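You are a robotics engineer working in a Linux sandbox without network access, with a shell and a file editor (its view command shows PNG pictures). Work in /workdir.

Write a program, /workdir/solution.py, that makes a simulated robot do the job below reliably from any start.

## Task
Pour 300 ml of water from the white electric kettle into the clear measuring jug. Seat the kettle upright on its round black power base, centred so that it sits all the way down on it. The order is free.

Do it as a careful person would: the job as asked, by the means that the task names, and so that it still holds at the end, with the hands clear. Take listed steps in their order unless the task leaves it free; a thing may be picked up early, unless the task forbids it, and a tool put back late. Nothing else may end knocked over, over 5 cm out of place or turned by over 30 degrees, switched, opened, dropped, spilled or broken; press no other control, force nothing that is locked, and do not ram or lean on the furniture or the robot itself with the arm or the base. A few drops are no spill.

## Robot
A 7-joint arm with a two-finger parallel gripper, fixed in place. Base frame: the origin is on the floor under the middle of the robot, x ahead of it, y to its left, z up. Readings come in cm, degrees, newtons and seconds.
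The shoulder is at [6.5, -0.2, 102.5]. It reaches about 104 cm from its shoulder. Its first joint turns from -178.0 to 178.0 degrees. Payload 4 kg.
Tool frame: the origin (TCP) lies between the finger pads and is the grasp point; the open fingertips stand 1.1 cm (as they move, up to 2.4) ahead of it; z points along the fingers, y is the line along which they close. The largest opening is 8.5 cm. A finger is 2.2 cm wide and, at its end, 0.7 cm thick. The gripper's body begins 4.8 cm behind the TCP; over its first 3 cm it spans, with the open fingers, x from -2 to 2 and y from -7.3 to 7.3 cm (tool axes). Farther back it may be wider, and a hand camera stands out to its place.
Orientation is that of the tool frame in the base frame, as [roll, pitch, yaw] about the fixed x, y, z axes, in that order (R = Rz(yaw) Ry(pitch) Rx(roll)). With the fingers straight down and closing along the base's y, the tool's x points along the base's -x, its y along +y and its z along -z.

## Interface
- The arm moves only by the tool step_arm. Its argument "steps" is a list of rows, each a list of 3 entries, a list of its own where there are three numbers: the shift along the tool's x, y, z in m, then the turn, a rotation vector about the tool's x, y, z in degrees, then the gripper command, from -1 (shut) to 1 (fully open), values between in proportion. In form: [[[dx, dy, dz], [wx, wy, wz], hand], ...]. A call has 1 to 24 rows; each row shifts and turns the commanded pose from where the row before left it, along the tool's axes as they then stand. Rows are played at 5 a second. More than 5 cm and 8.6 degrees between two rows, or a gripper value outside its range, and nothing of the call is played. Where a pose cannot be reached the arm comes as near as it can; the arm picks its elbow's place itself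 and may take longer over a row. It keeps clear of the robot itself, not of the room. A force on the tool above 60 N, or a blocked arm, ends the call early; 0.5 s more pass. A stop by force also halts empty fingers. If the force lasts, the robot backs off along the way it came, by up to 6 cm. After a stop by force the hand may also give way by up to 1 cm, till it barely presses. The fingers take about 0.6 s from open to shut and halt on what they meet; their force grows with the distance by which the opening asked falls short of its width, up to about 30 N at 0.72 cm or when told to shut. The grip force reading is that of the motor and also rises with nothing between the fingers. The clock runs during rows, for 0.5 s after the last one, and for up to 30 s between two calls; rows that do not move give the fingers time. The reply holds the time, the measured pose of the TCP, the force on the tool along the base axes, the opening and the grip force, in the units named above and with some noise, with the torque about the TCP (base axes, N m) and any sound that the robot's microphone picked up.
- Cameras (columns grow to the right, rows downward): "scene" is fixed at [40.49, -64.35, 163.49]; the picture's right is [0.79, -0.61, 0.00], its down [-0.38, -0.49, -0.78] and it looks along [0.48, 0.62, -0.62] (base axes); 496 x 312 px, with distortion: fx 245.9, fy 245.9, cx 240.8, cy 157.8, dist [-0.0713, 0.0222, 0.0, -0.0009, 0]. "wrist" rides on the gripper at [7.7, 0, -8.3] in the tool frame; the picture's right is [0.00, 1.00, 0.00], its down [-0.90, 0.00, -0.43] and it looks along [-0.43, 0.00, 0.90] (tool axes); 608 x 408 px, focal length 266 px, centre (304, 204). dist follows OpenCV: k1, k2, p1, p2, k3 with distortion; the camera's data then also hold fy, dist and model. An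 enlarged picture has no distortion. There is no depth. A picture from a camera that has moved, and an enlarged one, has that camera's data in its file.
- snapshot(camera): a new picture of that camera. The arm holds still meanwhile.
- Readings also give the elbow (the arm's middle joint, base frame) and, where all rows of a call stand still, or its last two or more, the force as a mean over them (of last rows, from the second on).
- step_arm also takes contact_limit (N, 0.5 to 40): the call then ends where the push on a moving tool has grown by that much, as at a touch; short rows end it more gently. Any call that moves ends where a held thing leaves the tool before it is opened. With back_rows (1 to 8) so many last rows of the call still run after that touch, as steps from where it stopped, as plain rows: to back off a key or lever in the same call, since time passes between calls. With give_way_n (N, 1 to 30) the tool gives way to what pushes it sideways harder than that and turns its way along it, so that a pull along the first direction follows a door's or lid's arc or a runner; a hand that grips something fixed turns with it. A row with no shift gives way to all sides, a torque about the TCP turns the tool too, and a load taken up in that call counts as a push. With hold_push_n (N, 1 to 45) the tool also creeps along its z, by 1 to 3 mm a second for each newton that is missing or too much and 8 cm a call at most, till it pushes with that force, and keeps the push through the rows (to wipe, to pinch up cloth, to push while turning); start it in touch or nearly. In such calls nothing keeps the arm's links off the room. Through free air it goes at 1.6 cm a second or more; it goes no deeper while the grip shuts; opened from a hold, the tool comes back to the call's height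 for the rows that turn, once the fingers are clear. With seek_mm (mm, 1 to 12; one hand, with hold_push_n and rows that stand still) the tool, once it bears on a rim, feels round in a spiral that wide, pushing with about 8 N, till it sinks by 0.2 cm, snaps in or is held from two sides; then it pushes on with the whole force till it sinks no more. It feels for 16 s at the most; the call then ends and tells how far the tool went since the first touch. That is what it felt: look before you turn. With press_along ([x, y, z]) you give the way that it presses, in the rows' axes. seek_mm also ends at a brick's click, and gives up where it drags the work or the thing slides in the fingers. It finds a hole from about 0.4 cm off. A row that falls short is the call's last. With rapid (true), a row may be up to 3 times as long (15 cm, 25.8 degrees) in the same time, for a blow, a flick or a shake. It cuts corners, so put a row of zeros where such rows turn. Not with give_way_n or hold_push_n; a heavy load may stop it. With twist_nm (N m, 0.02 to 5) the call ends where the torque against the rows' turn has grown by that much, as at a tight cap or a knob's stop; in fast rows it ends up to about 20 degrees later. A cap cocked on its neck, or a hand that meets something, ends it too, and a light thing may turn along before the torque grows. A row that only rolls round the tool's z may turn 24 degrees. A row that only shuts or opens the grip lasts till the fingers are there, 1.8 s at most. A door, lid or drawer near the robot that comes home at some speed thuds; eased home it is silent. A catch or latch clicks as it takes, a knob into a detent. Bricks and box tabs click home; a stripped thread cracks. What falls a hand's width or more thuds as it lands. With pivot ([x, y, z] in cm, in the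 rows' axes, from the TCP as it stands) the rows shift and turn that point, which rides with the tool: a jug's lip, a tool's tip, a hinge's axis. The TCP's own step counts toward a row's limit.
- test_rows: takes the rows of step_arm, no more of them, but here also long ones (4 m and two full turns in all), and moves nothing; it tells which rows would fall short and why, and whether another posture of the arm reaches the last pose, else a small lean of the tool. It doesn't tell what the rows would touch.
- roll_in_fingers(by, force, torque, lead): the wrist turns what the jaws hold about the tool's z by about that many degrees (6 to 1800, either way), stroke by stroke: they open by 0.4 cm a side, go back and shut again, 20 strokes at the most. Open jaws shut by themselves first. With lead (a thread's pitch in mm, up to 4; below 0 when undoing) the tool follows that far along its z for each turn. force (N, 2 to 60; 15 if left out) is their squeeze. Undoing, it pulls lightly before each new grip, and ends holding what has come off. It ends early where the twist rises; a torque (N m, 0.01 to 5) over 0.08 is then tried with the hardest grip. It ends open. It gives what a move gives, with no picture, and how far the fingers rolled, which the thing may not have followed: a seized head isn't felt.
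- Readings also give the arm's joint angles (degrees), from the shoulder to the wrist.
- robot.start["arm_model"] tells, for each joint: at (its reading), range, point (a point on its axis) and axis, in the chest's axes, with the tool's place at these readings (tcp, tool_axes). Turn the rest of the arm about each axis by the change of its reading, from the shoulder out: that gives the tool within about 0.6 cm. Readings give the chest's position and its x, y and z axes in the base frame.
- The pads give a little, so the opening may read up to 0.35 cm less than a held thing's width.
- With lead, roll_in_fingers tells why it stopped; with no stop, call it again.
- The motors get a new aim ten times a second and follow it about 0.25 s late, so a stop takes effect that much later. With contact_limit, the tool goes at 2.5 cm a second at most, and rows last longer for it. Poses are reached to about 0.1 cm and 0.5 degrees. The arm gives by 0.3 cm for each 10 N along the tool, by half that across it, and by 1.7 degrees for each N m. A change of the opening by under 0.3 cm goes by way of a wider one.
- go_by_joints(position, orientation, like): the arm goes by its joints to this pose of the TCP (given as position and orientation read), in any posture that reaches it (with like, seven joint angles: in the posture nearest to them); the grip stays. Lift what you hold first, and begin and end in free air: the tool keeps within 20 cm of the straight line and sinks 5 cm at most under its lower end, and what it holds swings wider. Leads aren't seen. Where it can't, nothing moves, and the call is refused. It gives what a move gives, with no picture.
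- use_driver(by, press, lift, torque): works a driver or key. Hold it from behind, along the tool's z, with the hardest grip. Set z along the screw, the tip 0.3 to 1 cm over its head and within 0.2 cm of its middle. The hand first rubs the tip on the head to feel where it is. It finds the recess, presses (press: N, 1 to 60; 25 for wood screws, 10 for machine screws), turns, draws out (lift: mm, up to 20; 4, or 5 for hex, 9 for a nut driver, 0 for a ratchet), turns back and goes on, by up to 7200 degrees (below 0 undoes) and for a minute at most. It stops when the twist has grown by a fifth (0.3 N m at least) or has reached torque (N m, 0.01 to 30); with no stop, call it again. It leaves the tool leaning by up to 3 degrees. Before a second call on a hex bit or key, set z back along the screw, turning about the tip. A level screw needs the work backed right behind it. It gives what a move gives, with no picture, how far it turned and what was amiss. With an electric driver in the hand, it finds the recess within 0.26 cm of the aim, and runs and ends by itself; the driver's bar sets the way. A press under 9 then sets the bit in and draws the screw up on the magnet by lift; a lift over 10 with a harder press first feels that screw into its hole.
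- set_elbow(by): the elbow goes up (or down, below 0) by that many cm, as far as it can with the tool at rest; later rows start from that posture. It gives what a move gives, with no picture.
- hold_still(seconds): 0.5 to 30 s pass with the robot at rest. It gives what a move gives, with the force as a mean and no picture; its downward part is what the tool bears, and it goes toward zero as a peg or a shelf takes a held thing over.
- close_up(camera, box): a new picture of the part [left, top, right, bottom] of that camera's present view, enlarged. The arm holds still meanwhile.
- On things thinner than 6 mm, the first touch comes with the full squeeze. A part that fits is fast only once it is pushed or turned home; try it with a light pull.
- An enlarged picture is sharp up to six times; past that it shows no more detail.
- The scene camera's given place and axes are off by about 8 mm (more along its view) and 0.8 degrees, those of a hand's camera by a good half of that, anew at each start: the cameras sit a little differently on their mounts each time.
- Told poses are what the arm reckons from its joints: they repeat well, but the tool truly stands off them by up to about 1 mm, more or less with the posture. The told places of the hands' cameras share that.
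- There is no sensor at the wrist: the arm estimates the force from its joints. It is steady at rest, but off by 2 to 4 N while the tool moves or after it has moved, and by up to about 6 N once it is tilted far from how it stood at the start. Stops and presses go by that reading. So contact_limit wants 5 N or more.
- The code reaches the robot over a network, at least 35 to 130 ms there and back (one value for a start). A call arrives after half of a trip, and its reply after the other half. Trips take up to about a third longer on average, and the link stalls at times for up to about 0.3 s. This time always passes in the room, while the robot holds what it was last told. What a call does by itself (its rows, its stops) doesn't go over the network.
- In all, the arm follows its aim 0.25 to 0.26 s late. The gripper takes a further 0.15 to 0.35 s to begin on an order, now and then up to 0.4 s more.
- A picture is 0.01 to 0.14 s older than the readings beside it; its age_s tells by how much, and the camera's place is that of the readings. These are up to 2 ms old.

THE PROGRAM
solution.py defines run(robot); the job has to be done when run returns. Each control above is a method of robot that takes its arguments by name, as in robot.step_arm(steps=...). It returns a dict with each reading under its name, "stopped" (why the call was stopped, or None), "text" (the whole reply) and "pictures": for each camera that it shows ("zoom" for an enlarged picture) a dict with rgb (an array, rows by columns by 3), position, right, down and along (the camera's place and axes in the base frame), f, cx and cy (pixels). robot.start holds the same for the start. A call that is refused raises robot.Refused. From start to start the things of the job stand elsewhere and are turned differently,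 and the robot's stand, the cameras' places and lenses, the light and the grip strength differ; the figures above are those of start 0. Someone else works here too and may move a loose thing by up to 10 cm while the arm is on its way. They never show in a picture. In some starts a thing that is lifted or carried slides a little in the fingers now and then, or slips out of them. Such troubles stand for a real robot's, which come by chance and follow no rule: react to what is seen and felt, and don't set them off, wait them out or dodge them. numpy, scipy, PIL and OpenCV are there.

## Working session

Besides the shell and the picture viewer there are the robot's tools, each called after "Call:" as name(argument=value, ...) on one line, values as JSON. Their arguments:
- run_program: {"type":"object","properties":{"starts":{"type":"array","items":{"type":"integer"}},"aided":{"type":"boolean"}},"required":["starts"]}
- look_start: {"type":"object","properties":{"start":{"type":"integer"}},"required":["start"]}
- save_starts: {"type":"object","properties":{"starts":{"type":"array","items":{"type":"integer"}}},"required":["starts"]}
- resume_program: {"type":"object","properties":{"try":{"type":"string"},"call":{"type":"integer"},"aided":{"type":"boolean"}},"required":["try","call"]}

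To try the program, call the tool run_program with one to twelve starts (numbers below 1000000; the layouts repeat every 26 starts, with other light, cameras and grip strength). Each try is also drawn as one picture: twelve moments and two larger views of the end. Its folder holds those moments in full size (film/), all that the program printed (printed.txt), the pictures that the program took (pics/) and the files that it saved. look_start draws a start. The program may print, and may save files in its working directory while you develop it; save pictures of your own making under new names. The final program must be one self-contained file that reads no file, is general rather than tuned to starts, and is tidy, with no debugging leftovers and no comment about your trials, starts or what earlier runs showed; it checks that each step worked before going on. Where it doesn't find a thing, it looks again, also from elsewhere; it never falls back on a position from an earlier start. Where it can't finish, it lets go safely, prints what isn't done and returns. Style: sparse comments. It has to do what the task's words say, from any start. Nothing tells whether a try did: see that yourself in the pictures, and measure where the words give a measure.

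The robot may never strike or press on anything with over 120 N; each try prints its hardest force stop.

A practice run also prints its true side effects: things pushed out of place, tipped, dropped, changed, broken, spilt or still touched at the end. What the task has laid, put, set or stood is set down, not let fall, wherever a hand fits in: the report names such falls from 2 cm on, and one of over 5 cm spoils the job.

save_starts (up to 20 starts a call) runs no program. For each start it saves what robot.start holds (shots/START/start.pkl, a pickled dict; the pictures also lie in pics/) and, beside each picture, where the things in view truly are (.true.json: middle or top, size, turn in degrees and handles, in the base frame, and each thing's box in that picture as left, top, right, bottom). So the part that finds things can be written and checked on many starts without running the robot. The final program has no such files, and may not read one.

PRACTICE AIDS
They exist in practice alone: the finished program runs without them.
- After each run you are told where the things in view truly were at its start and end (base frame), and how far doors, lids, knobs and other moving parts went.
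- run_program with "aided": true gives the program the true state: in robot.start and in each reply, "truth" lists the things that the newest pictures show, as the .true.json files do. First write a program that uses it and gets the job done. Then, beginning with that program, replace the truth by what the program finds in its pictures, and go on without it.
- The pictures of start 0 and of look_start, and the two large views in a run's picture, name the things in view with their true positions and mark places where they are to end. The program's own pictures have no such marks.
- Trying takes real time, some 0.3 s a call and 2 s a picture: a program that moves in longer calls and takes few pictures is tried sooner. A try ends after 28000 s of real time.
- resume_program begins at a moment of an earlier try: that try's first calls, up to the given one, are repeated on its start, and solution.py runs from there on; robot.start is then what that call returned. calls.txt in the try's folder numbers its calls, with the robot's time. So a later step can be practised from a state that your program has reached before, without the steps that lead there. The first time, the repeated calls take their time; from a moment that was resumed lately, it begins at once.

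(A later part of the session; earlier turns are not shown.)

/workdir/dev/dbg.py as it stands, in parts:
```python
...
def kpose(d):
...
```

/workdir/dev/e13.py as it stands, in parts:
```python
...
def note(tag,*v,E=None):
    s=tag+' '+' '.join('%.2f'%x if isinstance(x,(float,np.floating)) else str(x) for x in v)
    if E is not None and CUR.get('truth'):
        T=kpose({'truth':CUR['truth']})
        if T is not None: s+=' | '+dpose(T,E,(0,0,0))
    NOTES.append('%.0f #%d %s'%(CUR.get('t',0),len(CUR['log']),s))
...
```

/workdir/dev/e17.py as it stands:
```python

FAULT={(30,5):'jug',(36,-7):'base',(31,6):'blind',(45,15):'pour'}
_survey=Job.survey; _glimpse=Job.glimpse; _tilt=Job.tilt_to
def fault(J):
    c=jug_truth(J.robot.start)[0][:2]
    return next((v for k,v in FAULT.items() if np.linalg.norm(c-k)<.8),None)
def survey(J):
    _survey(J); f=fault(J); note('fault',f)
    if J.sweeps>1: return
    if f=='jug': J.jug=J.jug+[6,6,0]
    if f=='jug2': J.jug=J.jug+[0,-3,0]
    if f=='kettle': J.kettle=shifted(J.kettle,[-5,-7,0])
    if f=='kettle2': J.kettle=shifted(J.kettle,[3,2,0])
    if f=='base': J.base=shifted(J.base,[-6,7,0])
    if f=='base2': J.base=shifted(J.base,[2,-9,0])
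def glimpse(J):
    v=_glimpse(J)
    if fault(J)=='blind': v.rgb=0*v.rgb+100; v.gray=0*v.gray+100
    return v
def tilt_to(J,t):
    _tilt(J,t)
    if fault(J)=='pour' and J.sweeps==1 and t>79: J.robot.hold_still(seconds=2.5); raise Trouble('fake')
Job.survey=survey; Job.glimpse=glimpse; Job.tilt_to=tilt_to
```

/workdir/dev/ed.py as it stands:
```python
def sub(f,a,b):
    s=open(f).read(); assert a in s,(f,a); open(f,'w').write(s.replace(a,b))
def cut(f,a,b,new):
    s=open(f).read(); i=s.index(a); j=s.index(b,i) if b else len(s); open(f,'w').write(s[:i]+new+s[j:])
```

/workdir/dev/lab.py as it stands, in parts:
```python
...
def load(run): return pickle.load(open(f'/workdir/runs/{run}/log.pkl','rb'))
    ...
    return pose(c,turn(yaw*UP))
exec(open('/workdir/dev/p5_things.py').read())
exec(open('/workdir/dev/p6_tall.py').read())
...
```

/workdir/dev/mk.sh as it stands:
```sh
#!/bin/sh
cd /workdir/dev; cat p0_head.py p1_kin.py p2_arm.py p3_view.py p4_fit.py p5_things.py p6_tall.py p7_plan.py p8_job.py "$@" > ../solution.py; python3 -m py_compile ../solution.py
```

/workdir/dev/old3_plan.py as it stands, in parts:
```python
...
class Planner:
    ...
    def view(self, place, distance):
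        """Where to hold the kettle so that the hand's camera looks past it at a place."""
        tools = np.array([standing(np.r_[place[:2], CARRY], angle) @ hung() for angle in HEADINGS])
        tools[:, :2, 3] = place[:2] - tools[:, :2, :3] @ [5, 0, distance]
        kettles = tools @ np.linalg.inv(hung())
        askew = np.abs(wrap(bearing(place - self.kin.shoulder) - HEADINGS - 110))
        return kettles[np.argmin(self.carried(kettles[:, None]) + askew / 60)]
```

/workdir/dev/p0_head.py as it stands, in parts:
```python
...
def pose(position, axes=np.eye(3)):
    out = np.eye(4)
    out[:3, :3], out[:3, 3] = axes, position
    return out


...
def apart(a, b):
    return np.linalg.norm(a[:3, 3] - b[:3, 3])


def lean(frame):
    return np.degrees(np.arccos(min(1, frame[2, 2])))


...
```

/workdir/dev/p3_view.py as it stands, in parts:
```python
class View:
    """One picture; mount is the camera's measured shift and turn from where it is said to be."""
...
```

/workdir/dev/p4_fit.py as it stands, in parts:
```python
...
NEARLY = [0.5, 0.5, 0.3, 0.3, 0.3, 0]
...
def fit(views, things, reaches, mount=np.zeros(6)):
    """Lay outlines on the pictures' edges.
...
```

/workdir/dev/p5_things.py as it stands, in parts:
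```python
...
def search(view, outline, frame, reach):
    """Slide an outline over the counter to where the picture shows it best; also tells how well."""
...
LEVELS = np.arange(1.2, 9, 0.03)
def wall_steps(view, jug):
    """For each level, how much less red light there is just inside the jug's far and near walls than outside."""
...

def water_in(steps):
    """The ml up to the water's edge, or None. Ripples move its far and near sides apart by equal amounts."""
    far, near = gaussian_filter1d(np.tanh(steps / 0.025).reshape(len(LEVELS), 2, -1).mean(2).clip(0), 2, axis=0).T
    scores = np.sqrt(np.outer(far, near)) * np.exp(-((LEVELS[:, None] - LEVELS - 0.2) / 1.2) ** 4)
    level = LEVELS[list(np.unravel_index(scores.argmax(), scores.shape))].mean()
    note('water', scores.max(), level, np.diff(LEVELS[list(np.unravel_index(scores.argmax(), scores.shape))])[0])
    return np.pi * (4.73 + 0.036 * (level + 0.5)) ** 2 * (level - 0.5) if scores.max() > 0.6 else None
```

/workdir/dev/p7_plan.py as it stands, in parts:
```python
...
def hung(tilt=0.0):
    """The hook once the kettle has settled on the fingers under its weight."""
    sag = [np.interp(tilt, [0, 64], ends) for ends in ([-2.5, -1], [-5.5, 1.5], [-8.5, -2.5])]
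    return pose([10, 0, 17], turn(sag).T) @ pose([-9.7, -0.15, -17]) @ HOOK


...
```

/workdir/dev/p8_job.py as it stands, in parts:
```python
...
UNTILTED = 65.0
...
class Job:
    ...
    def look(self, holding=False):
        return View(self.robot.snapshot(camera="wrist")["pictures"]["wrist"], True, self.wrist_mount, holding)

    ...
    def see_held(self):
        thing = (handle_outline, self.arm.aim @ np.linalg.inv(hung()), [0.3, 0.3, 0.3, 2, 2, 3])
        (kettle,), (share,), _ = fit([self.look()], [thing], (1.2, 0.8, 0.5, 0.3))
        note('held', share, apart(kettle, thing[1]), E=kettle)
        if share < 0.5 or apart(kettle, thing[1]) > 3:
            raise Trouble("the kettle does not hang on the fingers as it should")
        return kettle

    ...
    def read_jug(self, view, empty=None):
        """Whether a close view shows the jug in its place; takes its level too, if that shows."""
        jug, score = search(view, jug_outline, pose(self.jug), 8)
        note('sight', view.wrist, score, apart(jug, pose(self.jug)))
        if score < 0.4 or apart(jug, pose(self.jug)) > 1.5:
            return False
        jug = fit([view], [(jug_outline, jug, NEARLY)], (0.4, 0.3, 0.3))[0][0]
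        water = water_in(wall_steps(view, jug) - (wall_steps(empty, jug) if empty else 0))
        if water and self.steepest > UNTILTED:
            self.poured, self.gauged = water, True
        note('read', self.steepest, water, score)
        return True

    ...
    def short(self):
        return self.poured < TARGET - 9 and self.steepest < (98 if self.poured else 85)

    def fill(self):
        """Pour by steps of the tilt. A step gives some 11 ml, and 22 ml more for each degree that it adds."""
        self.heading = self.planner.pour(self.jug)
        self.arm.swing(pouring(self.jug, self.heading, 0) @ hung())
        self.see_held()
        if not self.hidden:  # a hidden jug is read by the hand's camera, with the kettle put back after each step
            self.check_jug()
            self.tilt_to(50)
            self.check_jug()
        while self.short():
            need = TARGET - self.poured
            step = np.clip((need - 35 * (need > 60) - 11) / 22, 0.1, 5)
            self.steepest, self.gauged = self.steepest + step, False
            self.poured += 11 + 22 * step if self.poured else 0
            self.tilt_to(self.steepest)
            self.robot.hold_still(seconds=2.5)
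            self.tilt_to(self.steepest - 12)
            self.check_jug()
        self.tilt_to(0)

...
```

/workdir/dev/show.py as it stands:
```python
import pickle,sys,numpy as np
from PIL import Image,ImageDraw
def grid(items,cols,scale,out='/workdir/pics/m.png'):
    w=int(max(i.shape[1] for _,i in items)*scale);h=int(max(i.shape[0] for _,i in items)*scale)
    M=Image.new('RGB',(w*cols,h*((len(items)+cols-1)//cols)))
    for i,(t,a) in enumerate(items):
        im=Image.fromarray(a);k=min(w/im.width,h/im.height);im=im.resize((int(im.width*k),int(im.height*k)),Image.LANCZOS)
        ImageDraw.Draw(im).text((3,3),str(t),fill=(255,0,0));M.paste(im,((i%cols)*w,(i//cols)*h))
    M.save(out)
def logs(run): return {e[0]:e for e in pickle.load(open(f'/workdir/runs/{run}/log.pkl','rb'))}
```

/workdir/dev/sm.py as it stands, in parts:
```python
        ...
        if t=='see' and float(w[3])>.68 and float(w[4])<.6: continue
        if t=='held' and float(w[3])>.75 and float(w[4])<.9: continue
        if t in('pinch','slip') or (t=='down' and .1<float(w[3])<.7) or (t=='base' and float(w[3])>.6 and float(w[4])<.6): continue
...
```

```bash
cd /workdir/dev; grep -E ' (water|read|jug|align) ' ../runs/043_start177/notes.txt | cut -c1-80; echo;  grep -E ' (water|read|jug|align) ' ../runs/043_start178/notes.txt | cut -c1-80; python3 - <<'EOF'
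exec(open('lab.py').read())
it=[]
for d in ('043_start177','043_start178'):
    L=load(d); it+=[(d[4:]+' %d'%i,e[1]['rgb']) for i,e in enumerate(L) if e[0].startswith('Zfind_jug')][1:]
grid(it,4,.6)
EOF
```

```text
44 #15 jug 2.45 1.69 0.77 0.84 0.00
44 #15 water 0.24 5.51 0.45
44 #15 read 65.00 None 0.75
44 #16 align 1 -1.59 -1.93 -0.71 -1.18 0.03 -0.79
194 #44 jug 2.40 1.68 0.76 0.79 0.00
194 #44 water 0.26 5.48 0.51
194 #44 read 65.00 None 0.76
194 #45 align 1 -1.64 -0.72 -0.82 -0.54 0.12 -0.56
352 #73 jug 2.44 1.72 0.77 0.81 0.00
352 #73 water 0.21 5.48 0.51
352 #73 read 70.00 None 0.76
352 #74 align 1 -1.63 -1.70 -0.92 -1.04 0.07 -0.68
522 #102 jug 2.47 1.70 0.79 0.83 0.00
522 #102 water 0.86 2.69 -0.21
522 #102 read 75.00 161.11 0.73
522 #103 align 1 -1.40 -1.73 -1.05 -1.07 0.01 -0.66
678 #131 jug 2.47 1.72 0.77 0.84 0.00
678 #131 water 0.87 3.08 -0.27
678 #131 read 79.22 190.97 0.73
678 #132 align 1 -1.77 -1.59 -1.08 -1.04 0.16 -0.62
836 #160 jug 2.45 1.73 0.77 0.81 0.00
836 #160 water 0.77 3.74 -0.09
836 #160 read 82.09 242.27 0.74
836 #161 align 1 -1.34 -2.12 -1.17 -1.27 -0.08 -0.83
999 #189 jug 2.41 1.66 0.75 0.83 0.00
999 #189 water 0.90 5.46 -0.24
999 #189 read 84.21 380.97 0.76
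999 #190 align 1 -1.11 -2.02 -1.08 -1.24 -0.20 -0.79

45 #15 jug 2.44 1.76 0.71 0.85 0.30
45 #15 water 0.12 2.57 -0.09
45 #15 read 65.00 None 0.70
45 #16 align 1 0.10 1.06 -1.50 -0.17 0.80 -0.20
104 #24 water 0.18 2.69 0.45
104 #24 read 65.00 None 0.78
110 #25 water 0.11 1.46 0.03
110 #25 read 65.00 None 0.78
118 #26 water 0.08 8.04 -0.30
118 #26 read 70.00 None 0.76
126 #27 water 0.94 1.89 -0.36
126 #27 read 75.00 101.28 0.70
215 #45 jug 2.32 1.62 0.72 0.79 0.00
215 #45 water 0.63 3.62 -0.21
215 #45 read 80.00 232.87 0.70
254 #50 water 0.99 3.56 -0.21
254 #50 read 80.00 228.18 0.71
260 #51 water 0.99 3.56 -0.21
260 #51 read 80.00 228.18 0.70
269 #52 water 0.96 4.01 -0.69
269 #52 read 81.17 263.54 0.68
277 #53 water 0.92 4.23 -0.78
277 #53 read 82.33 281.38 0.69
284 #54 water 0.99 4.64 -0.27
284 #54 read 82.68 313.80 0.69
```

View /workdir/pics/m.png

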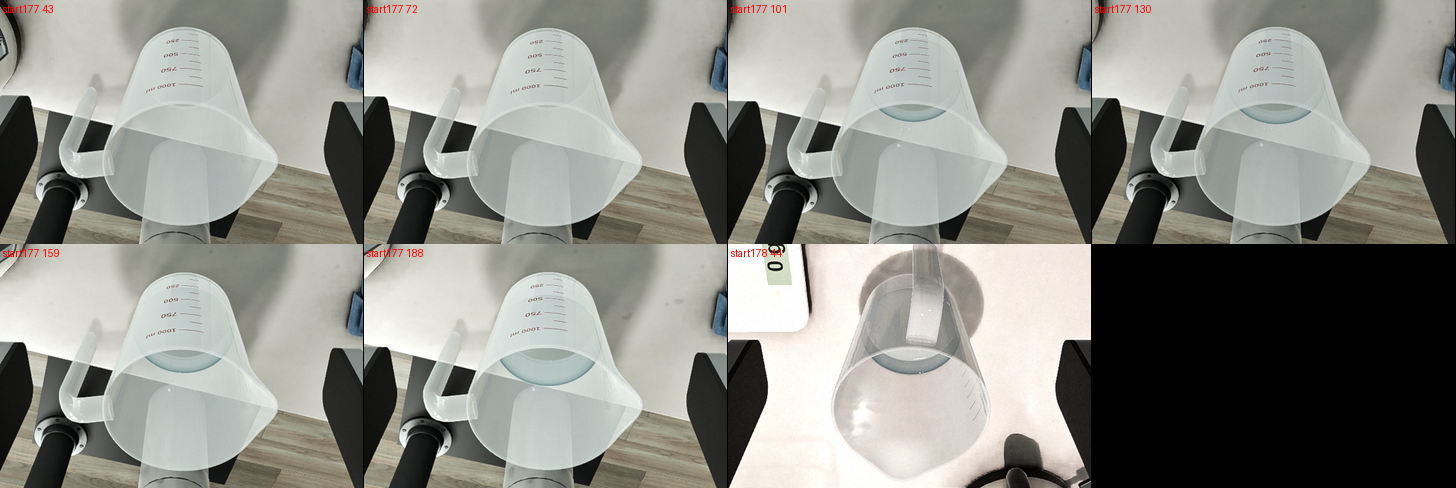

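```bash
cd /workdir/dev; cat > e19.py <<'EOF'

_tilt=Job.tilt_to; _zoom=Job.zoom
def tilt_to(J,t):
    _tilt(J,t)
    if t>45 and (t==50 or t==J.steepest):
        T0=J.arm.aim@np.linalg.inv(hung(t))
        (k,),(share,),_=fit([J.look()],[(handle_outline,T0,[.5,.5,.5,2,4,3])],(1.2,.8,.5,.3))
        T=kpose({'truth':CUR['truth']})
        f=lambda A: np.degrees(np.arctan2(A[2,0],A[2,2]))
        note('hang',t,share,f(k)-t,f(T)-t if T is not None else None)
def zoom(J,whole,*a):
    v=_zoom(J,whole,*a)
    if not whole.wrist and J.steepest>79:
        out=[]; keep=J.poured,J.gauged; n=len(NOTES); w=v
        for i in range(5):
            J.read_jug(w,J.empty); out.append('%.0f(%s)'%(J.poured,NOTES[-2].split()[-1]))
            J.robot.hold_still(seconds=1.5); w=_zoom(J,whole,*a)
        del NOTES[n:]; J.poured,J.gauged=keep; note('series',J.steepest,*out)
    return v
Job.tilt_to=tilt_to; Job.zoom=zoom
EOF
./mk.sh dbg.py e13.py e19.py
```

```text
(no output)
```

Call:
run_program(starts=[177,178,153,104,133,139], aided=true)

```text
start 177: the program ran to its end; ended at 277 s after 202 calls; force stops 0; side effects: none; picture: runs/044_start177/film.png
truly, at the start (base frame, cm): electric kettle middle [27.9, 34.6, 97.8], turned 93.0 degrees; measuring jug middle [30.2, 7.0, 95.2], turned 112.0 degrees; kettle base top [74.0, 20.0, 89.7], turned -90.0 degrees; kettle lid middle [28.0, 31.8, 107.9], turned to -0.0 degrees (shut 0.0, open 82.0); kettle switch middle [37.5, 37.5, 90.2], turned to -0.0 degrees (shut 0.0, open 14.0); dish cloth middle [40.9, -16.3, 89.4], its own corners [[38.8, -12.6, 88.1], [35.0, -18.3, 88.1], [48.1, -23.5, 88.1], [50.4, -4.9, 88.1]], 30% lying open; kitchen scale tare button middle [57.9, -8.0, 89.9], slid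 to -0.0 (shut 0.0, open 0.2)
truly, at the end (base frame, cm): electric kettle middle [73.3, 17.1, 99.4], turned -115.0 degrees; measuring jug middle [30.2, 7.0, 95.2], turned 112.0 degrees; kettle lid middle [74.5, 19.6, 109.5], turned to -0.0 degrees (shut 0.0, open 82.0); kettle switch middle [63.5, 18.9, 91.8], turned to 0.0 degrees (shut 0.0, open 14.0); kettle base middle [74.0, 20.0, 89.1], turned -90.0 degrees; lunch box lid middle [97.1, 10.0, 115.0], turned to -0.0 degrees (shut 0.0, open 105.0); lid middle [84.0, -9.0, 104.7], turned -90.0 degrees; lunch box middle [97.4, 10.0, 110.4], turned -93.0 degrees; tumbler middle [64.2, 40.5, 95.0], turned -90.0 degrees; kitchen scale middle [66.5, -2.5, 88.9], turned -90.0 degrees; teacup middle [97.4, 31.0, 111.4], turned -60.0 degrees; kettle base plug middle [91.9, 3.0, 97.5], turned -90.0 degrees; kitchen scale tare button middle [57.9, -8.0, 89.9], slid to -0.0 (shut 0.0, open 0.2); teaspoon middle [51.0, 39.5, 88.7], turned -82.0 degrees; kettle base cord middle [87.7, 8.2, 89.3]; glass storage jar middle [84.0, -9.0, 96.2], turned -90.0 degrees
truly, parts that move: kettle lid turns from 0 (shut) to 82 (open) degrees: -0 at the start, -0 to -0 on the way, -0 at the end; kettle switch turns from 0 (shut) to 14 (open) degrees: -0 at the start, -0 to -0 on the way, 0 at the end; kitchen scale tare button slides from 0 (shut) to 2 (open) mm: -0 at the start, -0 to -0 on the way, -0 at the end; top drawer slides from 0 (shut) to 475 (open) mm: 0 at the start, 0 to 0 on the way, 0 at the end; lunch box lid turns from 0 (shut) to 105 (open) degrees: -0 at the start, -0 to -0 on the way, -0 at the end
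Done: the jug holds about 296 ml and the kettle is seated on its base.

start 178: the program ran to its end; ended at 238 s after 187 calls; force stops 0; side effects: none; picture: runs/044_start178/film.png
truly, at the start (base frame, cm): electric kettle middle [34.4, 44.5, 97.8], turned -9.0 degrees; measuring jug middle [44.8, 13.6, 95.2], turned -98.0 degrees; kettle base top [80.2, 30.3, 89.7], turned -160.0 degrees; dish cloth middle [40.9, -6.3, 89.4], its own corners [[38.8, -2.6, 88.1], [35.0, -8.3, 88.1], [48.1, -13.5, 88.1], [50.4, 5.1, 88.1]], 30% lying open; kitchen scale tare button middle [57.9, 2.0, 89.9], slid to -0.0 (shut 0.0, open 0.2); teapot lid middle [69.4, -12.5, 100.9], turned 0.0 degrees; teapot middle [69.0, -12.5, 93.9], turned 0.0 degrees
truly, at the end (base frame, cm): electric kettle middle [78.7, 27.4, 99.4], turned -112.0 degrees; measuring jug middle [44.8, 13.6, 95.2], turned -98.0 degrees; kettle lid middle [79.8, 29.9, 109.5], turned to -0.0 degrees (shut 0.0, open 82.0); lunch box lid middle [97.1, 20.0, 115.0], turned to -0.0 degrees (shut 0.0, open 105.0); lunch box middle [97.4, 20.0, 110.4], turned -93.0 degrees; kettle switch middle [68.9, 28.8, 91.8], turned to 0.0 degrees (shut 0.0, open 14.0); lid middle [84.0, 1.0, 104.7], turned -90.0 degrees; teacup middle [97.4, 41.0, 111.4], turned -60.0 degrees; kettle base plug middle [91.9, 13.0, 97.5], turned -90.0 degrees; kettle base middle [80.2, 30.3, 89.1], turned -160.0 degrees; kitchen scale middle [66.5, 7.5, 88.9], turned -90.0 degrees; kettle base cord middle [85.2, 15.0, 89.4]; tumbler middle [64.2, 50.5, 95.0], turned -90.0 degrees; glass storage jar middle [84.0, 1.0, 96.2], turned -90.0 degrees; cereal bowl middle [97.4, -2.0, 111.7], turned -90.0 degrees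; kitchen scale tare button middle [57.9, 2.0, 89.9], slid to -0.0 (shut 0.0, open 0.2)
truly, parts that move: kitchen scale tare button slides from 0 (shut) to 2 (open) mm: -0 at the start, -0 to -0 on the way, -0 at the end; kettle lid turns from 0 (shut) to 82 (open) degrees: -0 at the start, -0 to -0 on the way, -0 at the end; kettle switch turns from 0 (shut) to 14 (open) degrees: -0 at the start, -0 to -0 on the way, 0 at the end; top drawer slides from 0 (shut) to 475 (open) mm: 0 at the start, 0 to 0 on the way, 0 at the end; second drawer slides from 0 (shut) to 475 (open) mm: 0 at the start, 0 to 0 on the way, 0 at the end; lunch box lid turns from 0 (shut) to 105 (open) degrees: -0 at the start, -0 to -0 on the way, -0 at the end; dial turns from 0 (shut) to 355 (open) degrees: 0 at the start, 0 to 0 on the way, 0 at the end
Done: the jug holds about 302 ml and the kettle is seated on its base.

start 153: the program ran to its end; ended at 247 s after 179 calls; force stops 0; side effects: none; picture: runs/044_start153/film.png
truly, at the start (base frame, cm): electric kettle middle [58.7, -7.4, 97.8], turned -95.0 degrees; measuring jug middle [36.9, -36.2, 95.2], turned 27.0 degrees; kettle base top [76.2, -50.3, 89.7], turned -129.0 degrees; kettle lid middle [59.0, -4.6, 107.9], turned to -0.0 degrees (shut 0.0, open 82.0); kettle switch middle [48.9, -8.9, 90.2], turned to -0.0 degrees (shut 0.0, open 14.0)
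truly, at the end (base frame, cm): electric kettle middle [73.2, -51.2, 99.4], turned -157.0 degrees; measuring jug middle [36.9, -36.2, 95.2], turned 27.0 degrees; kettle lid middle [75.8, -50.1, 109.5], turned to -0.0 degrees (shut 0.0, open 82.0); kettle switch middle [67.2, -43.2, 91.8], turned to 0.0 degrees (shut 0.0, open 14.0); lunch box lid middle [86.4, -72.2, 115.0], turned to -0.0 degrees (shut 0.0, open 105.0); lid middle [63.7, -76.4, 104.7], turned -135.0 degrees; kettle base middle [76.2, -50.3, 89.1], turned -129.0 degrees; lunch box middle [86.6, -72.4, 110.4], turned -138.0 degrees; kitchen scale middle [55.9, -59.4, 88.9], turned -135.0 degrees; kettle base plug middle [77.7, -73.5, 97.5], turned -135.0 degrees; teacup middle [101.4, -57.5, 111.4], turned -105.0 degrees; tumbler middle [84.6, -27.3, 95.0], turned -135.0 degrees; glass storage jar middle [63.7, -76.4, 96.2], turned -135.0 degrees; kettle base cord middle [78.5, -67.6, 89.3]; cereal bowl middle [71.0, -88.0, 111.7], turned -135.0 degrees; teaspoon middle [74.6, -18.7, 88.7], turned -127.0 degrees
truly, parts that move: kettle lid turns from 0 (shut) to 82 (open) degrees: -0 at the start, -0 to -0 on the way, -0 at the end; kettle switch turns from 0 (shut) to 14 (open) degrees: -0 at the start, -0 to -0 on the way, 0 at the end; top drawer slides from 0 (shut) to 475 (open) mm: 0 at the start, 0 to 0 on the way, 0 at the end; kitchen scale tare button slides from 0 (shut) to 2 (open) mm: -0 at the start, -0 to -0 on the way, -0 at the end; dial turns from 0 (shut) to 355 (open) degrees: 0 at the start, 0 to 0 on the way, 0 at the end; lunch box lid turns from 0 (shut) to 105 (open) degrees: -0 at the start, -0 to -0 on the way, -0 at the end
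Done: the jug holds about 304 ml and the kettle is seated on its base.

start 104: the program ran to its end; ended at 240 s after 164 calls; force stops 0; side effects: none; picture: runs/044_start104/film.png
truly, at the start (base frame, cm): electric kettle middle [36.1, 23.8, 97.8], turned 26.0 degrees; measuring jug middle [41.1, -1.8, 95.2], turned 111.0 degrees; kettle base top [84.4, 7.7, 89.7], turned -79.0 degrees; kettle lid middle [33.6, 22.6, 107.9], turned to -0.0 degrees (shut 0.0, open 82.0); kettle switch middle [42.6, 16.2, 90.2], turned to -0.0 degrees (shut 0.0, open 14.0); teaspoon middle [56.0, 29.5, 88.7], turned -82.0 degrees; tumbler middle [69.2, 30.5, 95.0], turned -90.0 degrees
truly, at the end (base frame, cm): electric kettle middle [82.6, 5.1, 99.4], turned -122.0 degrees; measuring jug middle [41.1, -1.8, 95.2], turned 111.0 degrees; kettle lid middle [84.1, 7.5, 109.5], turned to -0.0 degrees (shut 0.0, open 82.0); lunch box lid middle [102.1, 0.0, 115.0], turned to -0.0 degrees (shut 0.0, open 105.0); kettle switch middle [73.1, 8.2, 91.8], turned to 0.0 degrees (shut 0.0, open 14.0); lunch box middle [102.4, 0.0, 110.4], turned -93.0 degrees; lid middle [89.0, -19.0, 104.7], turned -90.0 degrees; teacup middle [102.4, 21.0, 111.4], turned -60.0 degrees; kettle base middle [84.4, 7.7, 89.1], turned -79.0 degrees; kettle base plug middle [96.9, -7.0, 97.5], turned -90.0 degrees; kitchen scale middle [71.5, -12.5, 88.9], turned -90.0 degrees; tumbler middle [69.2, 30.5, 95.0], turned -90.0 degrees; glass storage jar middle [89.0, -19.0, 96.2], turned -90.0 degrees; kettle base cord middle [95.7, -2.4, 89.4]; cereal bowl middle [102.4, -22.0, 111.7], turned -90.0 degrees; kitchen scale tare button middle [62.9, -18.0, 89.9], slid to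 -0.0 (shut 0.0, open 0.2)
truly, parts that move: kettle lid turns from 0 (shut) to 82 (open) degrees: -0 at the start, -0 to -0 on the way, -0 at the end; kettle switch turns from 0 (shut) to 14 (open) degrees: -0 at the start, -0 to -0 on the way, 0 at the end; kitchen scale tare button slides from 0 (shut) to 2 (open) mm: -0 at the start, -0 to -0 on the way, -0 at the end; top drawer slides from 0 (shut) to 475 (open) mm: 0 at the start, 0 to 0 on the way, 0 at the end; second drawer slides from 0 (shut) to 475 (open) mm: 0 at the start, 0 to 0 on the way, 0 at the end; lunch box lid turns from 0 (shut) to 105 (open) degrees: -0 at the start, -0 to -0 on the way, -0 at the end; dial turns from 0 (shut) to 355 (open) degrees: 0 at the start, 0 to 0 on the way, 0 at the end
Done: the jug holds about 298 ml and the kettle is seated on its base.

start 133: the program ran to its end; ended at 216 s after 161 calls; force stops 0; side effects: none; picture: runs/044_start133/film.png
truly, at the start (base frame, cm): electric kettle middle [44.1, 40.2, 97.8], turned -162.0 degrees; measuring jug middle [39.2, 15.9, 95.2], turned -24.0 degrees; kettle base top [84.0, 25.0, 89.7], turned -90.0 degrees; dish cloth middle [50.9, -11.3, 89.4], its own corners [[48.8, -7.6, 88.1], [45.0, -13.3, 88.1], [58.1, -18.5, 88.1], [60.4, 0.2, 88.1]], 30% lying open
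truly, at the end (base frame, cm): electric kettle middle [85.0, 22.1, 99.4], turned -67.0 degrees; measuring jug middle [39.2, 15.9, 95.2], turned -24.0 degrees; kettle lid middle [83.9, 24.7, 109.5], turned to -0.0 degrees (shut 0.0, open 82.0); lunch box lid middle [107.1, 15.0, 115.0], turned to -0.0 degrees (shut 0.0, open 105.0); lunch box middle [107.4, 15.0, 110.4], turned -93.0 degrees; kettle switch middle [77.0, 16.1, 91.8], turned to 0.0 degrees (shut 0.0, open 14.0); kettle base plug middle [101.9, 8.0, 97.5], turned -90.0 degrees; kitchen scale middle [76.5, 2.5, 88.9], turned -90.0 degrees; kettle base middle [84.0, 25.0, 89.1], turned -90.0 degrees; teacup middle [107.4, 36.0, 111.4], turned -60.0 degrees; kettle base cord middle [97.7, 13.2, 89.3]; kitchen scale tare button middle [67.9, -3.0, 89.9], slid to -0.0 (shut 0.0, open 0.2); tumbler middle [74.2, 45.5, 95.0], turned -90.0 degrees
truly, parts that move: kettle lid turns from 0 (shut) to 82 (open) degrees: -0 at the start, -0 to -0 on the way, -0 at the end; kettle switch turns from 0 (shut) to 14 (open) degrees: -0 at the start, -0 to -0 on the way, 0 at the end; top drawer slides from 0 (shut) to 475 (open) mm: 0 at the start, 0 to 0 on the way, 0 at the end; second drawer slides from 0 (shut) to 475 (open) mm: 0 at the start, 0 to 0 on the way, 0 at the end; kitchen scale tare button slides from 0 (shut) to 2 (open) mm: -0 at the start, -0 to -0 on the way, -0 at the end; lunch box lid turns from 0 (shut) to 105 (open) degrees: -0 at the start, -0 to -0 on the way, -0 at the end
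Done: the jug holds about 297 ml and the kettle is seated on its base.

start 139: the program ran to its end; ended at 245 s after 184 calls; force stops 0; side effects: none; picture: runs/044_start139/film.png
truly, at the start (base frame, cm): electric kettle middle [32.6, 35.0, 97.8], turned -81.0 degrees; measuring jug middle [36.6, 4.2, 95.2], turned 157.0 degrees; kettle base top [76.2, 26.3, 89.7], turned -174.0 degrees; kettle lid middle [32.2, 37.8, 107.9], turned to -0.0 degrees (shut 0.0, open 82.0); kettle switch middle [23.5, 31.1, 90.2], turned to -0.0 degrees (shut 0.0, open 14.0)
truly, at the end (base frame, cm): electric kettle middle [74.6, 23.4, 99.4], turned -112.0 degrees; measuring jug middle [36.6, 4.2, 95.2], turned 157.0 degrees; kettle lid middle [75.8, 26.0, 109.5], turned to -0.0 degrees (shut 0.0, open 82.0); kettle switch middle [64.8, 24.9, 91.8], turned to 0.0 degrees (shut 0.0, open 14.0); lunch box lid middle [97.1, 15.0, 115.0], turned to -0.0 degrees (shut 0.0, open 105.0); lunch box middle [97.4, 15.0, 110.4], turned -93.0 degrees; kettle base middle [76.2, 26.3, 89.1], turned -174.0 degrees; lid middle [84.0, -4.0, 104.7], turned -90.0 degrees; teacup middle [97.4, 36.0, 111.4], turned -60.0 degrees; kettle base cord middle [81.9, 11.9, 90.5]; tumbler middle [64.2, 45.5, 95.0], turned -90.0 degrees; kettle base plug middle [91.9, 8.0, 97.5], turned -90.0 degrees; kitchen scale middle [66.5, 2.5, 88.9], turned -90.0 degrees; kitchen scale tare button middle [57.9, -3.0, 89.9], slid to -0.0 (shut 0.0, open 0.2); glass storage jar middle [84.0, -4.0, 96.2], turned -90.0 degrees; teaspoon middle [51.0, 44.5, 88.7], turned -82.0 degrees
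truly, parts that move: kettle lid turns from 0 (shut) to 82 (open) degrees: -0 at the start, -0 to -0 on the way, -0 at the end; kettle switch turns from 0 (shut) to 14 (open) degrees: -0 at the start, -0 to -0 on the way, 0 at the end; kitchen scale tare button slides from 0 (shut) to 2 (open) mm: -0 at the start, -0 to -0 on the way, -0 at the end; top drawer slides from 0 (shut) to 475 (open) mm: 0 at the start, 0 to 0 on the way, 0 at the end; second drawer slides from 0 (shut) to 475 (open) mm: 0 at the start, 0 to 0 on the way, 0 at the end; lunch box lid turns from 0 (shut) to 105 (open) degrees: -0 at the start, -0 to -0 on the way, -0 at the end
Done: the jug holds about 303 ml and the kettle is seated on its base.
```

```bash
cd /workdir/dev; for d in ../runs/044*; do echo $d; grep -E ' (hang) ' $d/notes.txt | awk '{printf "%s:%s/%s(%s) ",$4,$6,$7,$5}'; echo; grep -E ' series ' $d/notes.txt | cut -d' ' -f4-; done
```

```text
../runs/044_start104
50:0.73/1.58(0.97) 70.00:0.81/1.61(0.92) 75.00:0.66/1.31(0.97) 80.00:0.39/1.16(0.95) 81.91:0.25/0.67(0.95) 
80.00 247(-0.39) 246(-0.42) 246(-0.42) 246(-0.36) 247(-0.27)
81.91 298(-0.18) 295(-0.33) 297(-0.27) 297(-0.27) 297(-0.27)
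../runs/044_start133
50:0.72/1.92(0.88) 70.00:1.01/1.87(0.92) 75.00:1.27/1.44(0.90) 80.00:0.74/1.48(0.92) 82.12:1.01/1.40(0.90) 
80.00 242(-0.27) 242(-0.27) 241(-0.30) 242(-0.27) 242(-0.27)
82.12 297(-0.27) 296(-0.24) 296(-0.30) 296(-0.30) 296(-0.24)
../runs/044_start139
50:-0.42/0.40(0.81) 70.00:-1.52/-1.25(0.89) 75.00:-1.24/-1.19(0.92) 80.00:-1.60/-1.50(0.97) 83.86:-1.73/-1.90(0.97) 84.91:-1.70/-1.78(0.97) 
80.00 169(-0.36) 169(-0.36) 170(-0.39) 170(-0.39) 169(-0.36)
83.86 266(-0.27) 265(-0.24) 266(-0.27) 267(-0.36) 267(-0.36)
84.91 303(-0.36) 303(-0.36) 303(-0.36) 303(-0.36) 303(-0.36)
../runs/044_start153
50:-1.82/-1.07(0.88) 70.00:-2.30/-1.60(0.82) 75.00:-2.49/-1.89(0.97) 80.00:-2.19/-2.04(0.95) 84.43:-2.56/-2.04(0.97) 85.37:-2.88/-2.59(0.95) 
80.00 157(-0.33) 157(-0.33) 158(-0.42) 154(-0.39) 158(-0.36)
84.43 268(-0.33) 268(-0.27) 267(-0.30) 271(-0.39) 268(-0.33)
85.37 304(-0.39) 305(-0.24) 301(-0.30) 305(-0.24) 301(-0.36)
../runs/044_start177
50:-2.69/-2.15(0.86) 70.00:-5.08/-2.71(0.90) 75.00:-5.44/-2.57(0.93) 80.00:-5.72/-2.65(0.93) 85.00:-5.94/-3.14(0.97) 86.28:-5.62/-3.06(0.97) 87.01:-5.76/-3.15(0.97) 
80.00 105(-0.39) 104(-0.36) 104(-0.36) 102(-0.39) 104(-0.36)
85.00 226(-0.33) 226(-0.39) 226(-0.33) 226(-0.33) 225(-0.36)
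86.28 273(-0.33) 273(-0.33) 273(-0.33) 272(-0.36) 273(-0.33)
87.01 296(-0.36) 293(-0.36) 293(-0.36) 293(-0.36) 293(-0.36)
../runs/044_start178
50:-0.18/1.08(0.92) 70.00:0.34/1.16(0.89) 75.00:0.08/0.64(0.87) 80.00:-0.28/0.07(0.79) 81.81:-1.48/0.21(0.79) 82.81:-1.05/0.20(0.73) 82.91:-1.39/-0.00(0.85) 
80.00 214(-0.33) 214(-0.33) 214(-0.33) 214(-0.33) 214(-0.33)
81.81 267(-0.36) 267(-0.36) 267(-0.36) 267(-0.36) 268(-0.33)
82.81 290(-0.69) 296(-0.36) 296(-0.36) 296(-0.36) 296(-0.36)
82.91 302(-0.69) 308(-0.36) 308(-0.36) 308(-0.36) 308(-0.36)
```

```bash
cd /workdir/dev; python3 - <<'EOF'
exec(open('ed.py').read())
sub('p8_job.py','''        thing = (handle_outline, self.arm.aim @ np.linalg.inv(hung()), [0.3, 0.3, 0.3, 2, 2, 3])
''','''        freedom = [0.5, 0.5, 0.5, 2, 4, 3] if self.tilt else [0.3, 0.3, 0.3, 2, 2, 3]
        thing = (handle_outline, self.arm.aim @ np.linalg.inv(hung(self.tilt)), freedom)
''')
sub('p8_job.py','apart(kettle, thing[1]) > 3:','apart(kettle, thing[1]) > 4:')
sub('p8_job.py','''        while self.short():
            need''','''        self.tilt_to(UNTILTED)
        droop = UNTILTED - lean(self.see_held())
        note('droop', droop)
        while self.short():
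            need''')
sub('p8_job.py','''            self.tilt_to(self.steepest)
            self.robot.hold_still(seconds=2.5)
            self.tilt_to(self.steepest - 12)
''','''            self.tilt_to(self.steepest + droop)
            self.robot.hold_still(seconds=2.5)
            self.tilt_to(self.tilt - 12)
            self.robot.hold_still(seconds=1.5)
''')
sub('sm.py',"t=='held' and float(w[3])>.75 and float(w[4])<.9","t=='held' and float(w[3])>.72 and float(w[4])<1.4")
EOF
./mk.sh dbg.py e13.py e17.py
```

```text
(no output)
```

Call:
run_program(starts=[177,178,203], aided=true)

```text
start 177: the program ran to its end; ended at 1268 s after 905 calls; force stops 0; side effects: none; picture: runs/045_start177/film.png
truly, at the start (base frame, cm): electric kettle middle [27.9, 34.6, 97.8], turned 93.0 degrees; measuring jug middle [30.2, 7.0, 95.2], turned 112.0 degrees; kettle base top [74.0, 20.0, 89.7], turned -90.0 degrees; kettle lid middle [28.0, 31.8, 107.9], turned to -0.0 degrees (shut 0.0, open 82.0); kettle switch middle [37.5, 37.5, 90.2], turned to -0.0 degrees (shut 0.0, open 14.0); dish cloth middle [40.9, -16.3, 89.4], its own corners [[38.8, -12.6, 88.1], [35.0, -18.3, 88.1], [48.1, -23.5, 88.1], [50.4, -4.9, 88.1]], 30% lying open; kitchen scale tare button middle [57.9, -8.0, 89.9], slid to -0.0 (shut 0.0, open 0.2)
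truly, at the end (base frame, cm): electric kettle middle [72.8, 17.2, 99.4], turned -117.0 degrees; measuring jug middle [30.2, 7.0, 95.2], turned 112.0 degrees; kettle lid middle [74.1, 19.7, 109.5], turned to -0.0 degrees (shut 0.0, open 82.0); kettle switch middle [63.1, 19.5, 91.8], turned to 0.0 degrees (shut 0.0, open 14.0); lunch box lid middle [97.1, 10.0, 115.0], turned to -0.0 degrees (shut 0.0, open 105.0); kettle base middle [74.0, 20.0, 89.1], turned -90.0 degrees; lid middle [84.0, -9.0, 104.7], turned -90.0 degrees; lunch box middle [97.4, 10.0, 110.4], turned -93.0 degrees; tumbler middle [64.2, 40.5, 95.0], turned -90.0 degrees; kitchen scale middle [66.5, -2.5, 88.9], turned -90.0 degrees; teacup middle [97.4, 31.0, 111.4], turned -60.0 degrees; kettle base plug middle [91.9, 3.0, 97.5], turned -90.0 degrees; kitchen scale tare button middle [57.9, -8.0, 89.9], slid to -0.0 (shut 0.0, open 0.2); teaspoon middle [51.0, 39.5, 88.7], turned -82.0 degrees; kettle base cord middle [87.7, 8.2, 89.3]; glass storage jar middle [84.0, -9.0, 96.2], turned -90.0 degrees
truly, parts that move: kettle lid turns from 0 (shut) to 82 (open) degrees: -0 at the start, -0 to -0 on the way, -0 at the end; kettle switch turns from 0 (shut) to 14 (open) degrees: -0 at the start, -0 to -0 on the way, 0 at the end; kitchen scale tare button slides from 0 (shut) to 2 (open) mm: -0 at the start, -0 to -0 on the way, -0 at the end; top drawer slides from 0 (shut) to 475 (open) mm: 0 at the start, 0 to 0 on the way, 0 at the end; lunch box lid turns from 0 (shut) to 105 (open) degrees: -0 at the start, -0 to -0 on the way, -0 at the end
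Starting over: the scene camera does not show the jug and its level.
Starting over: the scene camera does not show the jug and its level.
Starting over: the scene camera does not show the jug and its level.
Starting over: the scene camera does not show the jug and its level.
Starting over: the scene camera does not show the jug and its level.
Starting over: the scene camera does not show the jug and its level.
Starting over: the scene camera does not show the jug and its level.
Done: the jug holds about 298 ml and the kettle is seated on its base.

start 178: the program ran to its end; ended at 319 s after 244 calls; force stops 0; side effects: none; picture: runs/045_start178/film.png
truly, at the start (base frame, cm): electric kettle middle [34.4, 44.5, 97.8], turned -9.0 degrees; measuring jug middle [44.8, 13.6, 95.2], turned -98.0 degrees; kettle base top [80.2, 30.3, 89.7], turned -160.0 degrees; dish cloth middle [40.9, -6.3, 89.4], its own corners [[38.8, -2.6, 88.1], [35.0, -8.3, 88.1], [48.1, -13.5, 88.1], [50.4, 5.1, 88.1]], 30% lying open; kitchen scale tare button middle [57.9, 2.0, 89.9], slid to -0.0 (shut 0.0, open 0.2); teapot lid middle [69.4, -12.5, 100.9], turned 0.0 degrees; teapot middle [69.0, -12.5, 93.9], turned 0.0 degrees
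truly, at the end (base frame, cm): electric kettle middle [79.0, 27.3, 99.4], turned -112.0 degrees; measuring jug middle [44.8, 13.6, 95.2], turned -98.0 degrees; kettle lid middle [80.1, 29.8, 109.5], turned to -0.0 degrees (shut 0.0, open 82.0); lunch box lid middle [97.1, 20.0, 115.0], turned to -0.0 degrees (shut 0.0, open 105.0); lunch box middle [97.4, 20.0, 110.4], turned -93.0 degrees; kettle switch middle [69.1, 28.7, 91.8], turned to 0.0 degrees (shut 0.0, open 14.0); lid middle [84.0, 1.0, 104.7], turned -90.0 degrees; teacup middle [97.4, 41.0, 111.4], turned -60.0 degrees; kettle base plug middle [91.9, 13.0, 97.5], turned -90.0 degrees; kettle base middle [80.2, 30.3, 89.1], turned -160.0 degrees; kitchen scale middle [66.5, 7.5, 88.9], turned -90.0 degrees; kettle base cord middle [85.2, 15.0, 89.4]; tumbler middle [64.2, 50.5, 95.0], turned -90.0 degrees; glass storage jar middle [84.0, 1.0, 96.2], turned -90.0 degrees; cereal bowl middle [97.4, -2.0, 111.7], turned -90.0 degrees; kitchen scale tare button middle [57.9, 2.0, 89.9], slid to -0.0 (shut 0.0, open 0.2)
truly, parts that move: kitchen scale tare button slides from 0 (shut) to 2 (open) mm: -0 at the start, -0 to -0 on the way, -0 at the end; kettle lid turns from 0 (shut) to 82 (open) degrees: -0 at the start, -0 to -0 on the way, -0 at the end; kettle switch turns from 0 (shut) to 14 (open) degrees: -0 at the start, -0 to -0 on the way, 0 at the end; top drawer slides from 0 (shut) to 475 (open) mm: 0 at the start, 0 to 0 on the way, 0 at the end; second drawer slides from 0 (shut) to 475 (open) mm: 0 at the start, 0 to 0 on the way, 0 at the end; lunch box lid turns from 0 (shut) to 105 (open) degrees: -0 at the start, -0 to -0 on the way, -0 at the end; dial turns from 0 (shut) to 355 (open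) degrees: 0 at the start, 0 to 0 on the way, 0 at the end
Starting over: fake.
Done: the jug holds about 305 ml and the kettle is seated on its base.

start 203: the program ran to its end; ended at 829 s after 659 calls; force stops 0; side effects: none; picture: runs/045_start203/film.png
truly, at the start (base frame, cm): electric kettle middle [27.9, 34.6, 97.8], turned 93.0 degrees; measuring jug middle [30.2, 7.0, 95.2], turned 112.0 degrees; kettle base top [74.0, 20.0, 89.7], turned -90.0 degrees; kettle lid middle [28.0, 31.8, 107.9], turned to -0.0 degrees (shut 0.0, open 82.0); kettle switch middle [37.5, 37.5, 90.2], turned to -0.0 degrees (shut 0.0, open 14.0)
truly, at the end (base frame, cm): electric kettle middle [72.5, 16.9, 99.4], turned -118.0 degrees; measuring jug middle [30.2, 7.0, 95.2], turned 112.0 degrees; kettle lid middle [73.9, 19.4, 109.5], turned to -0.0 degrees (shut 0.0, open 82.0); kettle switch middle [62.9, 19.3, 91.8], turned to 0.0 degrees (shut 0.0, open 14.0); lunch box lid middle [97.1, 10.0, 115.0], turned to -0.0 degrees (shut 0.0, open 105.0); kettle base middle [74.0, 20.0, 89.1], turned -90.0 degrees; lid middle [84.0, -9.0, 104.7], turned -90.0 degrees; lunch box middle [97.4, 10.0, 110.4], turned -93.0 degrees; kitchen scale middle [66.5, -2.5, 88.9], turned -90.0 degrees; tumbler middle [64.2, 40.5, 95.0], turned -90.0 degrees; teacup middle [97.4, 31.0, 111.4], turned -60.0 degrees; kettle base plug middle [91.9, 3.0, 97.5], turned -90.0 degrees; kitchen scale tare button middle [57.9, -8.0, 89.9], slid to -0.0 (shut 0.0, open 0.2); kettle base cord middle [87.7, 8.2, 89.3]; teaspoon middle [51.0, 39.5, 88.7], turned -82.0 degrees; glass storage jar middle [84.0, -9.0, 96.2], turned -90.0 degrees
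truly, parts that move: kettle lid turns from 0 (shut) to 82 (open) degrees: -0 at the start, -0 to -0 on the way, -0 at the end; kettle switch turns from 0 (shut) to 14 (open) degrees: -0 at the start, -0 to -0 on the way, 0 at the end; kitchen scale tare button slides from 0 (shut) to 2 (open) mm: -0 at the start, -0 to -0 on the way, -0 at the end; top drawer slides from 0 (shut) to 475 (open) mm: 0 at the start, 0 to 0 on the way, 0 at the end; lunch box lid turns from 0 (shut) to 105 (open) degrees: -0 at the start, -0 to -0 on the way, -0 at the end
Starting over: the scene camera does not show the jug and its level.
Starting over: the scene camera does not show the jug and its level.
Starting over: the scene camera does not show the jug and its level.
Starting over: the scene camera does not show the jug and its level.
Starting over: the scene camera does not show the jug and its level.
Not done: the level in the jug could not be read; the jug holds about 0 ml.
```

```bash
cd /workdir/dev; for s in 177 178 203; do grep -E ' (water|read|droop) ' ../runs/045_start$s/notes.txt | cut -d' ' -f3- | tr '\n' ';'; echo; done; python3 - <<'EOF'
exec(open('lab.py').read())
it=[]
for d in ('045_start203',):
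    L=load(d); it+=[(d[4:]+' %d'%i,e[1]['rgb']) for i,e in enumerate(L) if e[0].startswith('Zfind_jug')][2:]
grid(it,4,.6)
EOF
```

```text
water 0.30 5.52 0.42;read 65.00 None 0.73;water 0.28 5.49 0.48;read 65.00 None 0.77;droop 0.35;water 0.23 5.51 0.45;read 70.00 None 0.75;droop -5.90;water 0.76 1.23 -0.06;read 75.00 52.67 0.73;droop 3.73;water 0.85 3.86 -0.15;read 80.00 251.70 0.74;droop 0.28;water 0.87 4.26 -0.24;read 81.70 283.77 0.74;droop 0.99;water 0.88 4.31 -0.27;read 81.93 287.36 0.72;droop 2.16;water 0.89 4.44 -0.24;read 82.03 298.14 0.76;
water 0.17 2.49 -0.12;read 65.00 None 0.69;water 0.18 8.84 -0.27;read 65.00 None 0.78;water 0.12 8.97 0.00;read 65.00 None 0.77;droop -0.55;water 0.10 3.75 -0.36;read 70.00 None 0.75;water 0.93 1.77 -0.36;read 75.00 92.37 0.72;water 0.65 3.39 -0.36;read 80.00 215.33 0.70;water 0.99 3.41 -0.21;read 80.00 216.50 0.70;water 0.99 3.39 -0.24;read 80.00 215.33 0.71;droop -0.14;water 0.99 4.34 -0.33;read 81.76 289.75 0.69;water 0.99 4.53 -0.36;read 81.86 305.36 0.69;
water 0.09 5.54 0.51;read 65.00 None 0.79;water 0.12 5.49 0.54;read 65.00 None 0.78;droop 0.31;water 0.11 5.36 0.69;read 70.00 None 0.77;droop 3.21;water 0.39 2.49 0.48;read 75.00 None 0.80;droop -0.01;water 0.43 3.27 -0.72;read 80.00 None 0.77;droop -0.15;water 0.48 5.03 -0.21;read 85.00 None 0.80;
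```

View /workdir/pics/m.png

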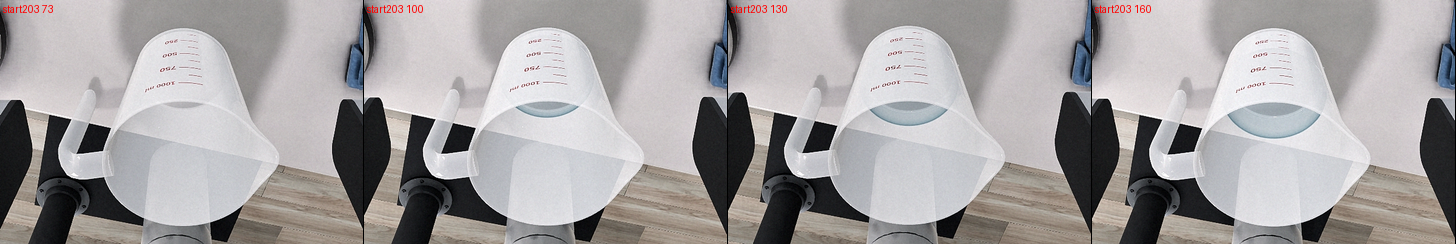

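```bash
cd /workdir/dev; cat > t62.py <<'EOF'
exec(open('lab.py').read()); import sys
def note(*a,**k): pass
for d in ['043_start177','043_start178','045_start177','045_start178','045_start203']+[x.split('/')[-1] for x in sorted(glob.glob('../runs/04[24]*'))]:
    L=load(d); J=pickle.load(open(f'../runs/{d}/job.pkl','rb')); o=[]
    for e in L:
        if e[0].startswith('Zfind_jug'):
            V=View(e[1],True,J['wrist_mount']); jug,sc=search(V,jug_outline,pose(J['jug']),2); jug=fit([V],[(jug_outline,jug,NEARLY)],(.4,.3,.3))[0][0]
            st=wall_steps(V,jug); far,near=gaussian_filter1d(np.tanh(st/.025).reshape(len(LEVELS),2,-1).mean(2).clip(0),2,axis=0).T
            w=water_in(st); l=LEVELS[far.argmax()]
            o.append('%s/%.0f(%.2f)'%(w and round(w),np.pi*(4.73+.036*(l+.5))**2*(l-.5),far.max()))
    print(d[:3],d[9:],*o)
EOF
python3 t62.py
```

```text
043 177 None/366(0.14) None/354(0.18) None/361(0.12) 161/169(0.99) 191/201(0.99) 242/246(0.99) 381/391(0.99)
043 178 None/151(0.60) 233/241(1.00)
045 177 None/366(0.21) None/364(0.20) None/364(0.14) 53/55(0.98) 252/258(0.99) 283/293(1.00) 289/298(1.00) 298/308(1.00)
045 178 None/146(0.61) 215/229(0.99)
045 203 None/366(0.05) None/359(0.09) None/342(0.09) None/119(0.95) None/239(0.99) None/354(1.00)
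042 104 None/95(0.24)
042 131 None/296(0.23)
042 134 None/317(0.17)
042 136 None/305(0.27)
042 148 None/119(0.12)
042 150 None/436(0.19)
042 153 None/301(0.14)
042 154 None/110(0.44)
044 104
044 133
044 139
044 153
044 177
044 178
```

```bash
cd /workdir/dev; python3 - <<'EOF'
exec(open('ed.py').read())
cut('p5_things.py','def water_in',None,'''def water_in(steps, from_above):
    """The ml up to the water's edge, or None.

    Ripples move its far and near sides apart by equal amounts; from above, only the far side shows well.
    """
    far, near = gaussian_filter1d(np.tanh(steps / 0.025).reshape(len(LEVELS), 2, -1).mean(2).clip(0), 2, axis=0).T
    if from_above:
        level, clear = LEVELS[far.argmax()] - 0.12, far.max() > 0.8
        note('water', far.max(), level, 0.0)
    else:
        scores = np.sqrt(np.outer(far, near)) * np.exp(-((LEVELS[:, None] - LEVELS - 0.2) / 1.2) ** 4)
        level, clear = LEVELS[list(np.unravel_index(scores.argmax(), scores.shape))].mean(), scores.max() > 0.6
        note('water', scores.max(), level, np.diff(LEVELS[list(np.unravel_index(scores.argmax(), scores.shape))])[0])
    return np.pi * (4.73 + 0.036 * (level + 0.5)) ** 2 * (level - 0.5) if clear else None
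''')
sub('p8_job.py','(wall_steps(empty, jug) if empty else 0))','(wall_steps(empty, jug) if empty else 0), view.wrist)')
sub('p8_job.py','self.steepest < (98 if self.poured else 85)','self.steepest < (98 if self.poured else 83)')
sub('p8_job.py','''            step = np.clip((need - 35 * (need > 60) - 11) / 22, 0.1, 5)
''','''            step = np.clip((need - 35 * (need > 60) - 11) / 22, 0.1, 5 if self.steepest < 79 else 3)
''')
EOF
sed -n '/def check_jug/,/def find_base/p' p8_job.py
```

```text
    def check_jug(self):
        """See that the jug still stands under the lip, and read it."""
        for _ in range(3):
            view = self.glimpse()
            if self.read_jug(view, self.empty) and (self.gauged or self.steepest < 79):
                self.empty = view if self.steepest == UNTILTED else self.empty
                return
        self.hidden = True
        raise Trouble("the scene camera does not show the jug and its level")

    def tilt_to(self, tilt):
        if tilt != self.tilt:
            way = np.linspace(self.tilt, tilt, int(abs(tilt - self.tilt) / 3) + 2)[1:]
            self.tilt = tilt
            self.arm.follow([pouring(self.jug, self.heading, t) @ hung(t) for t in way], cm=3)

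    def short(self):
        return self.poured < TARGET - 9 and self.steepest < (98 if self.poured else 83)

    def fill(self):
        """Pour by steps of the tilt. A step gives some 11 ml, and 22 ml more for each degree that it adds."""
        self.heading = self.planner.pour(self.jug)
        self.arm.swing(pouring(self.jug, self.heading, 0) @ hung())
        self.see_held()
        if not self.hidden:  # a hidden jug is read by the hand's camera, with the kettle put back after each step
            self.check_jug()
            self.tilt_to(50)
            self.check_jug()
        self.tilt_to(UNTILTED)
        droop = UNTILTED - lean(self.see_held())
        note('droop', droop)
        while self.short():
            need = TARGET - self.poured
            step = np.clip((need - 35 * (need > 60) - 11) / 22, 0.1, 5 if self.steepest < 79 else 3)
            self.steepest, self.gauged = self.steepest + step, False
            self.poured += 11 + 22 * step if self.poured else 0
            self.tilt_to(self.steepest + droop)
            self.robot.hold_still(seconds=2.5)
            self.tilt_to(self.tilt - 12)
            self.robot.hold_still(seconds=1.5)
            self.check_jug()
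        self.tilt_to(0)

    def find_base(self):
```

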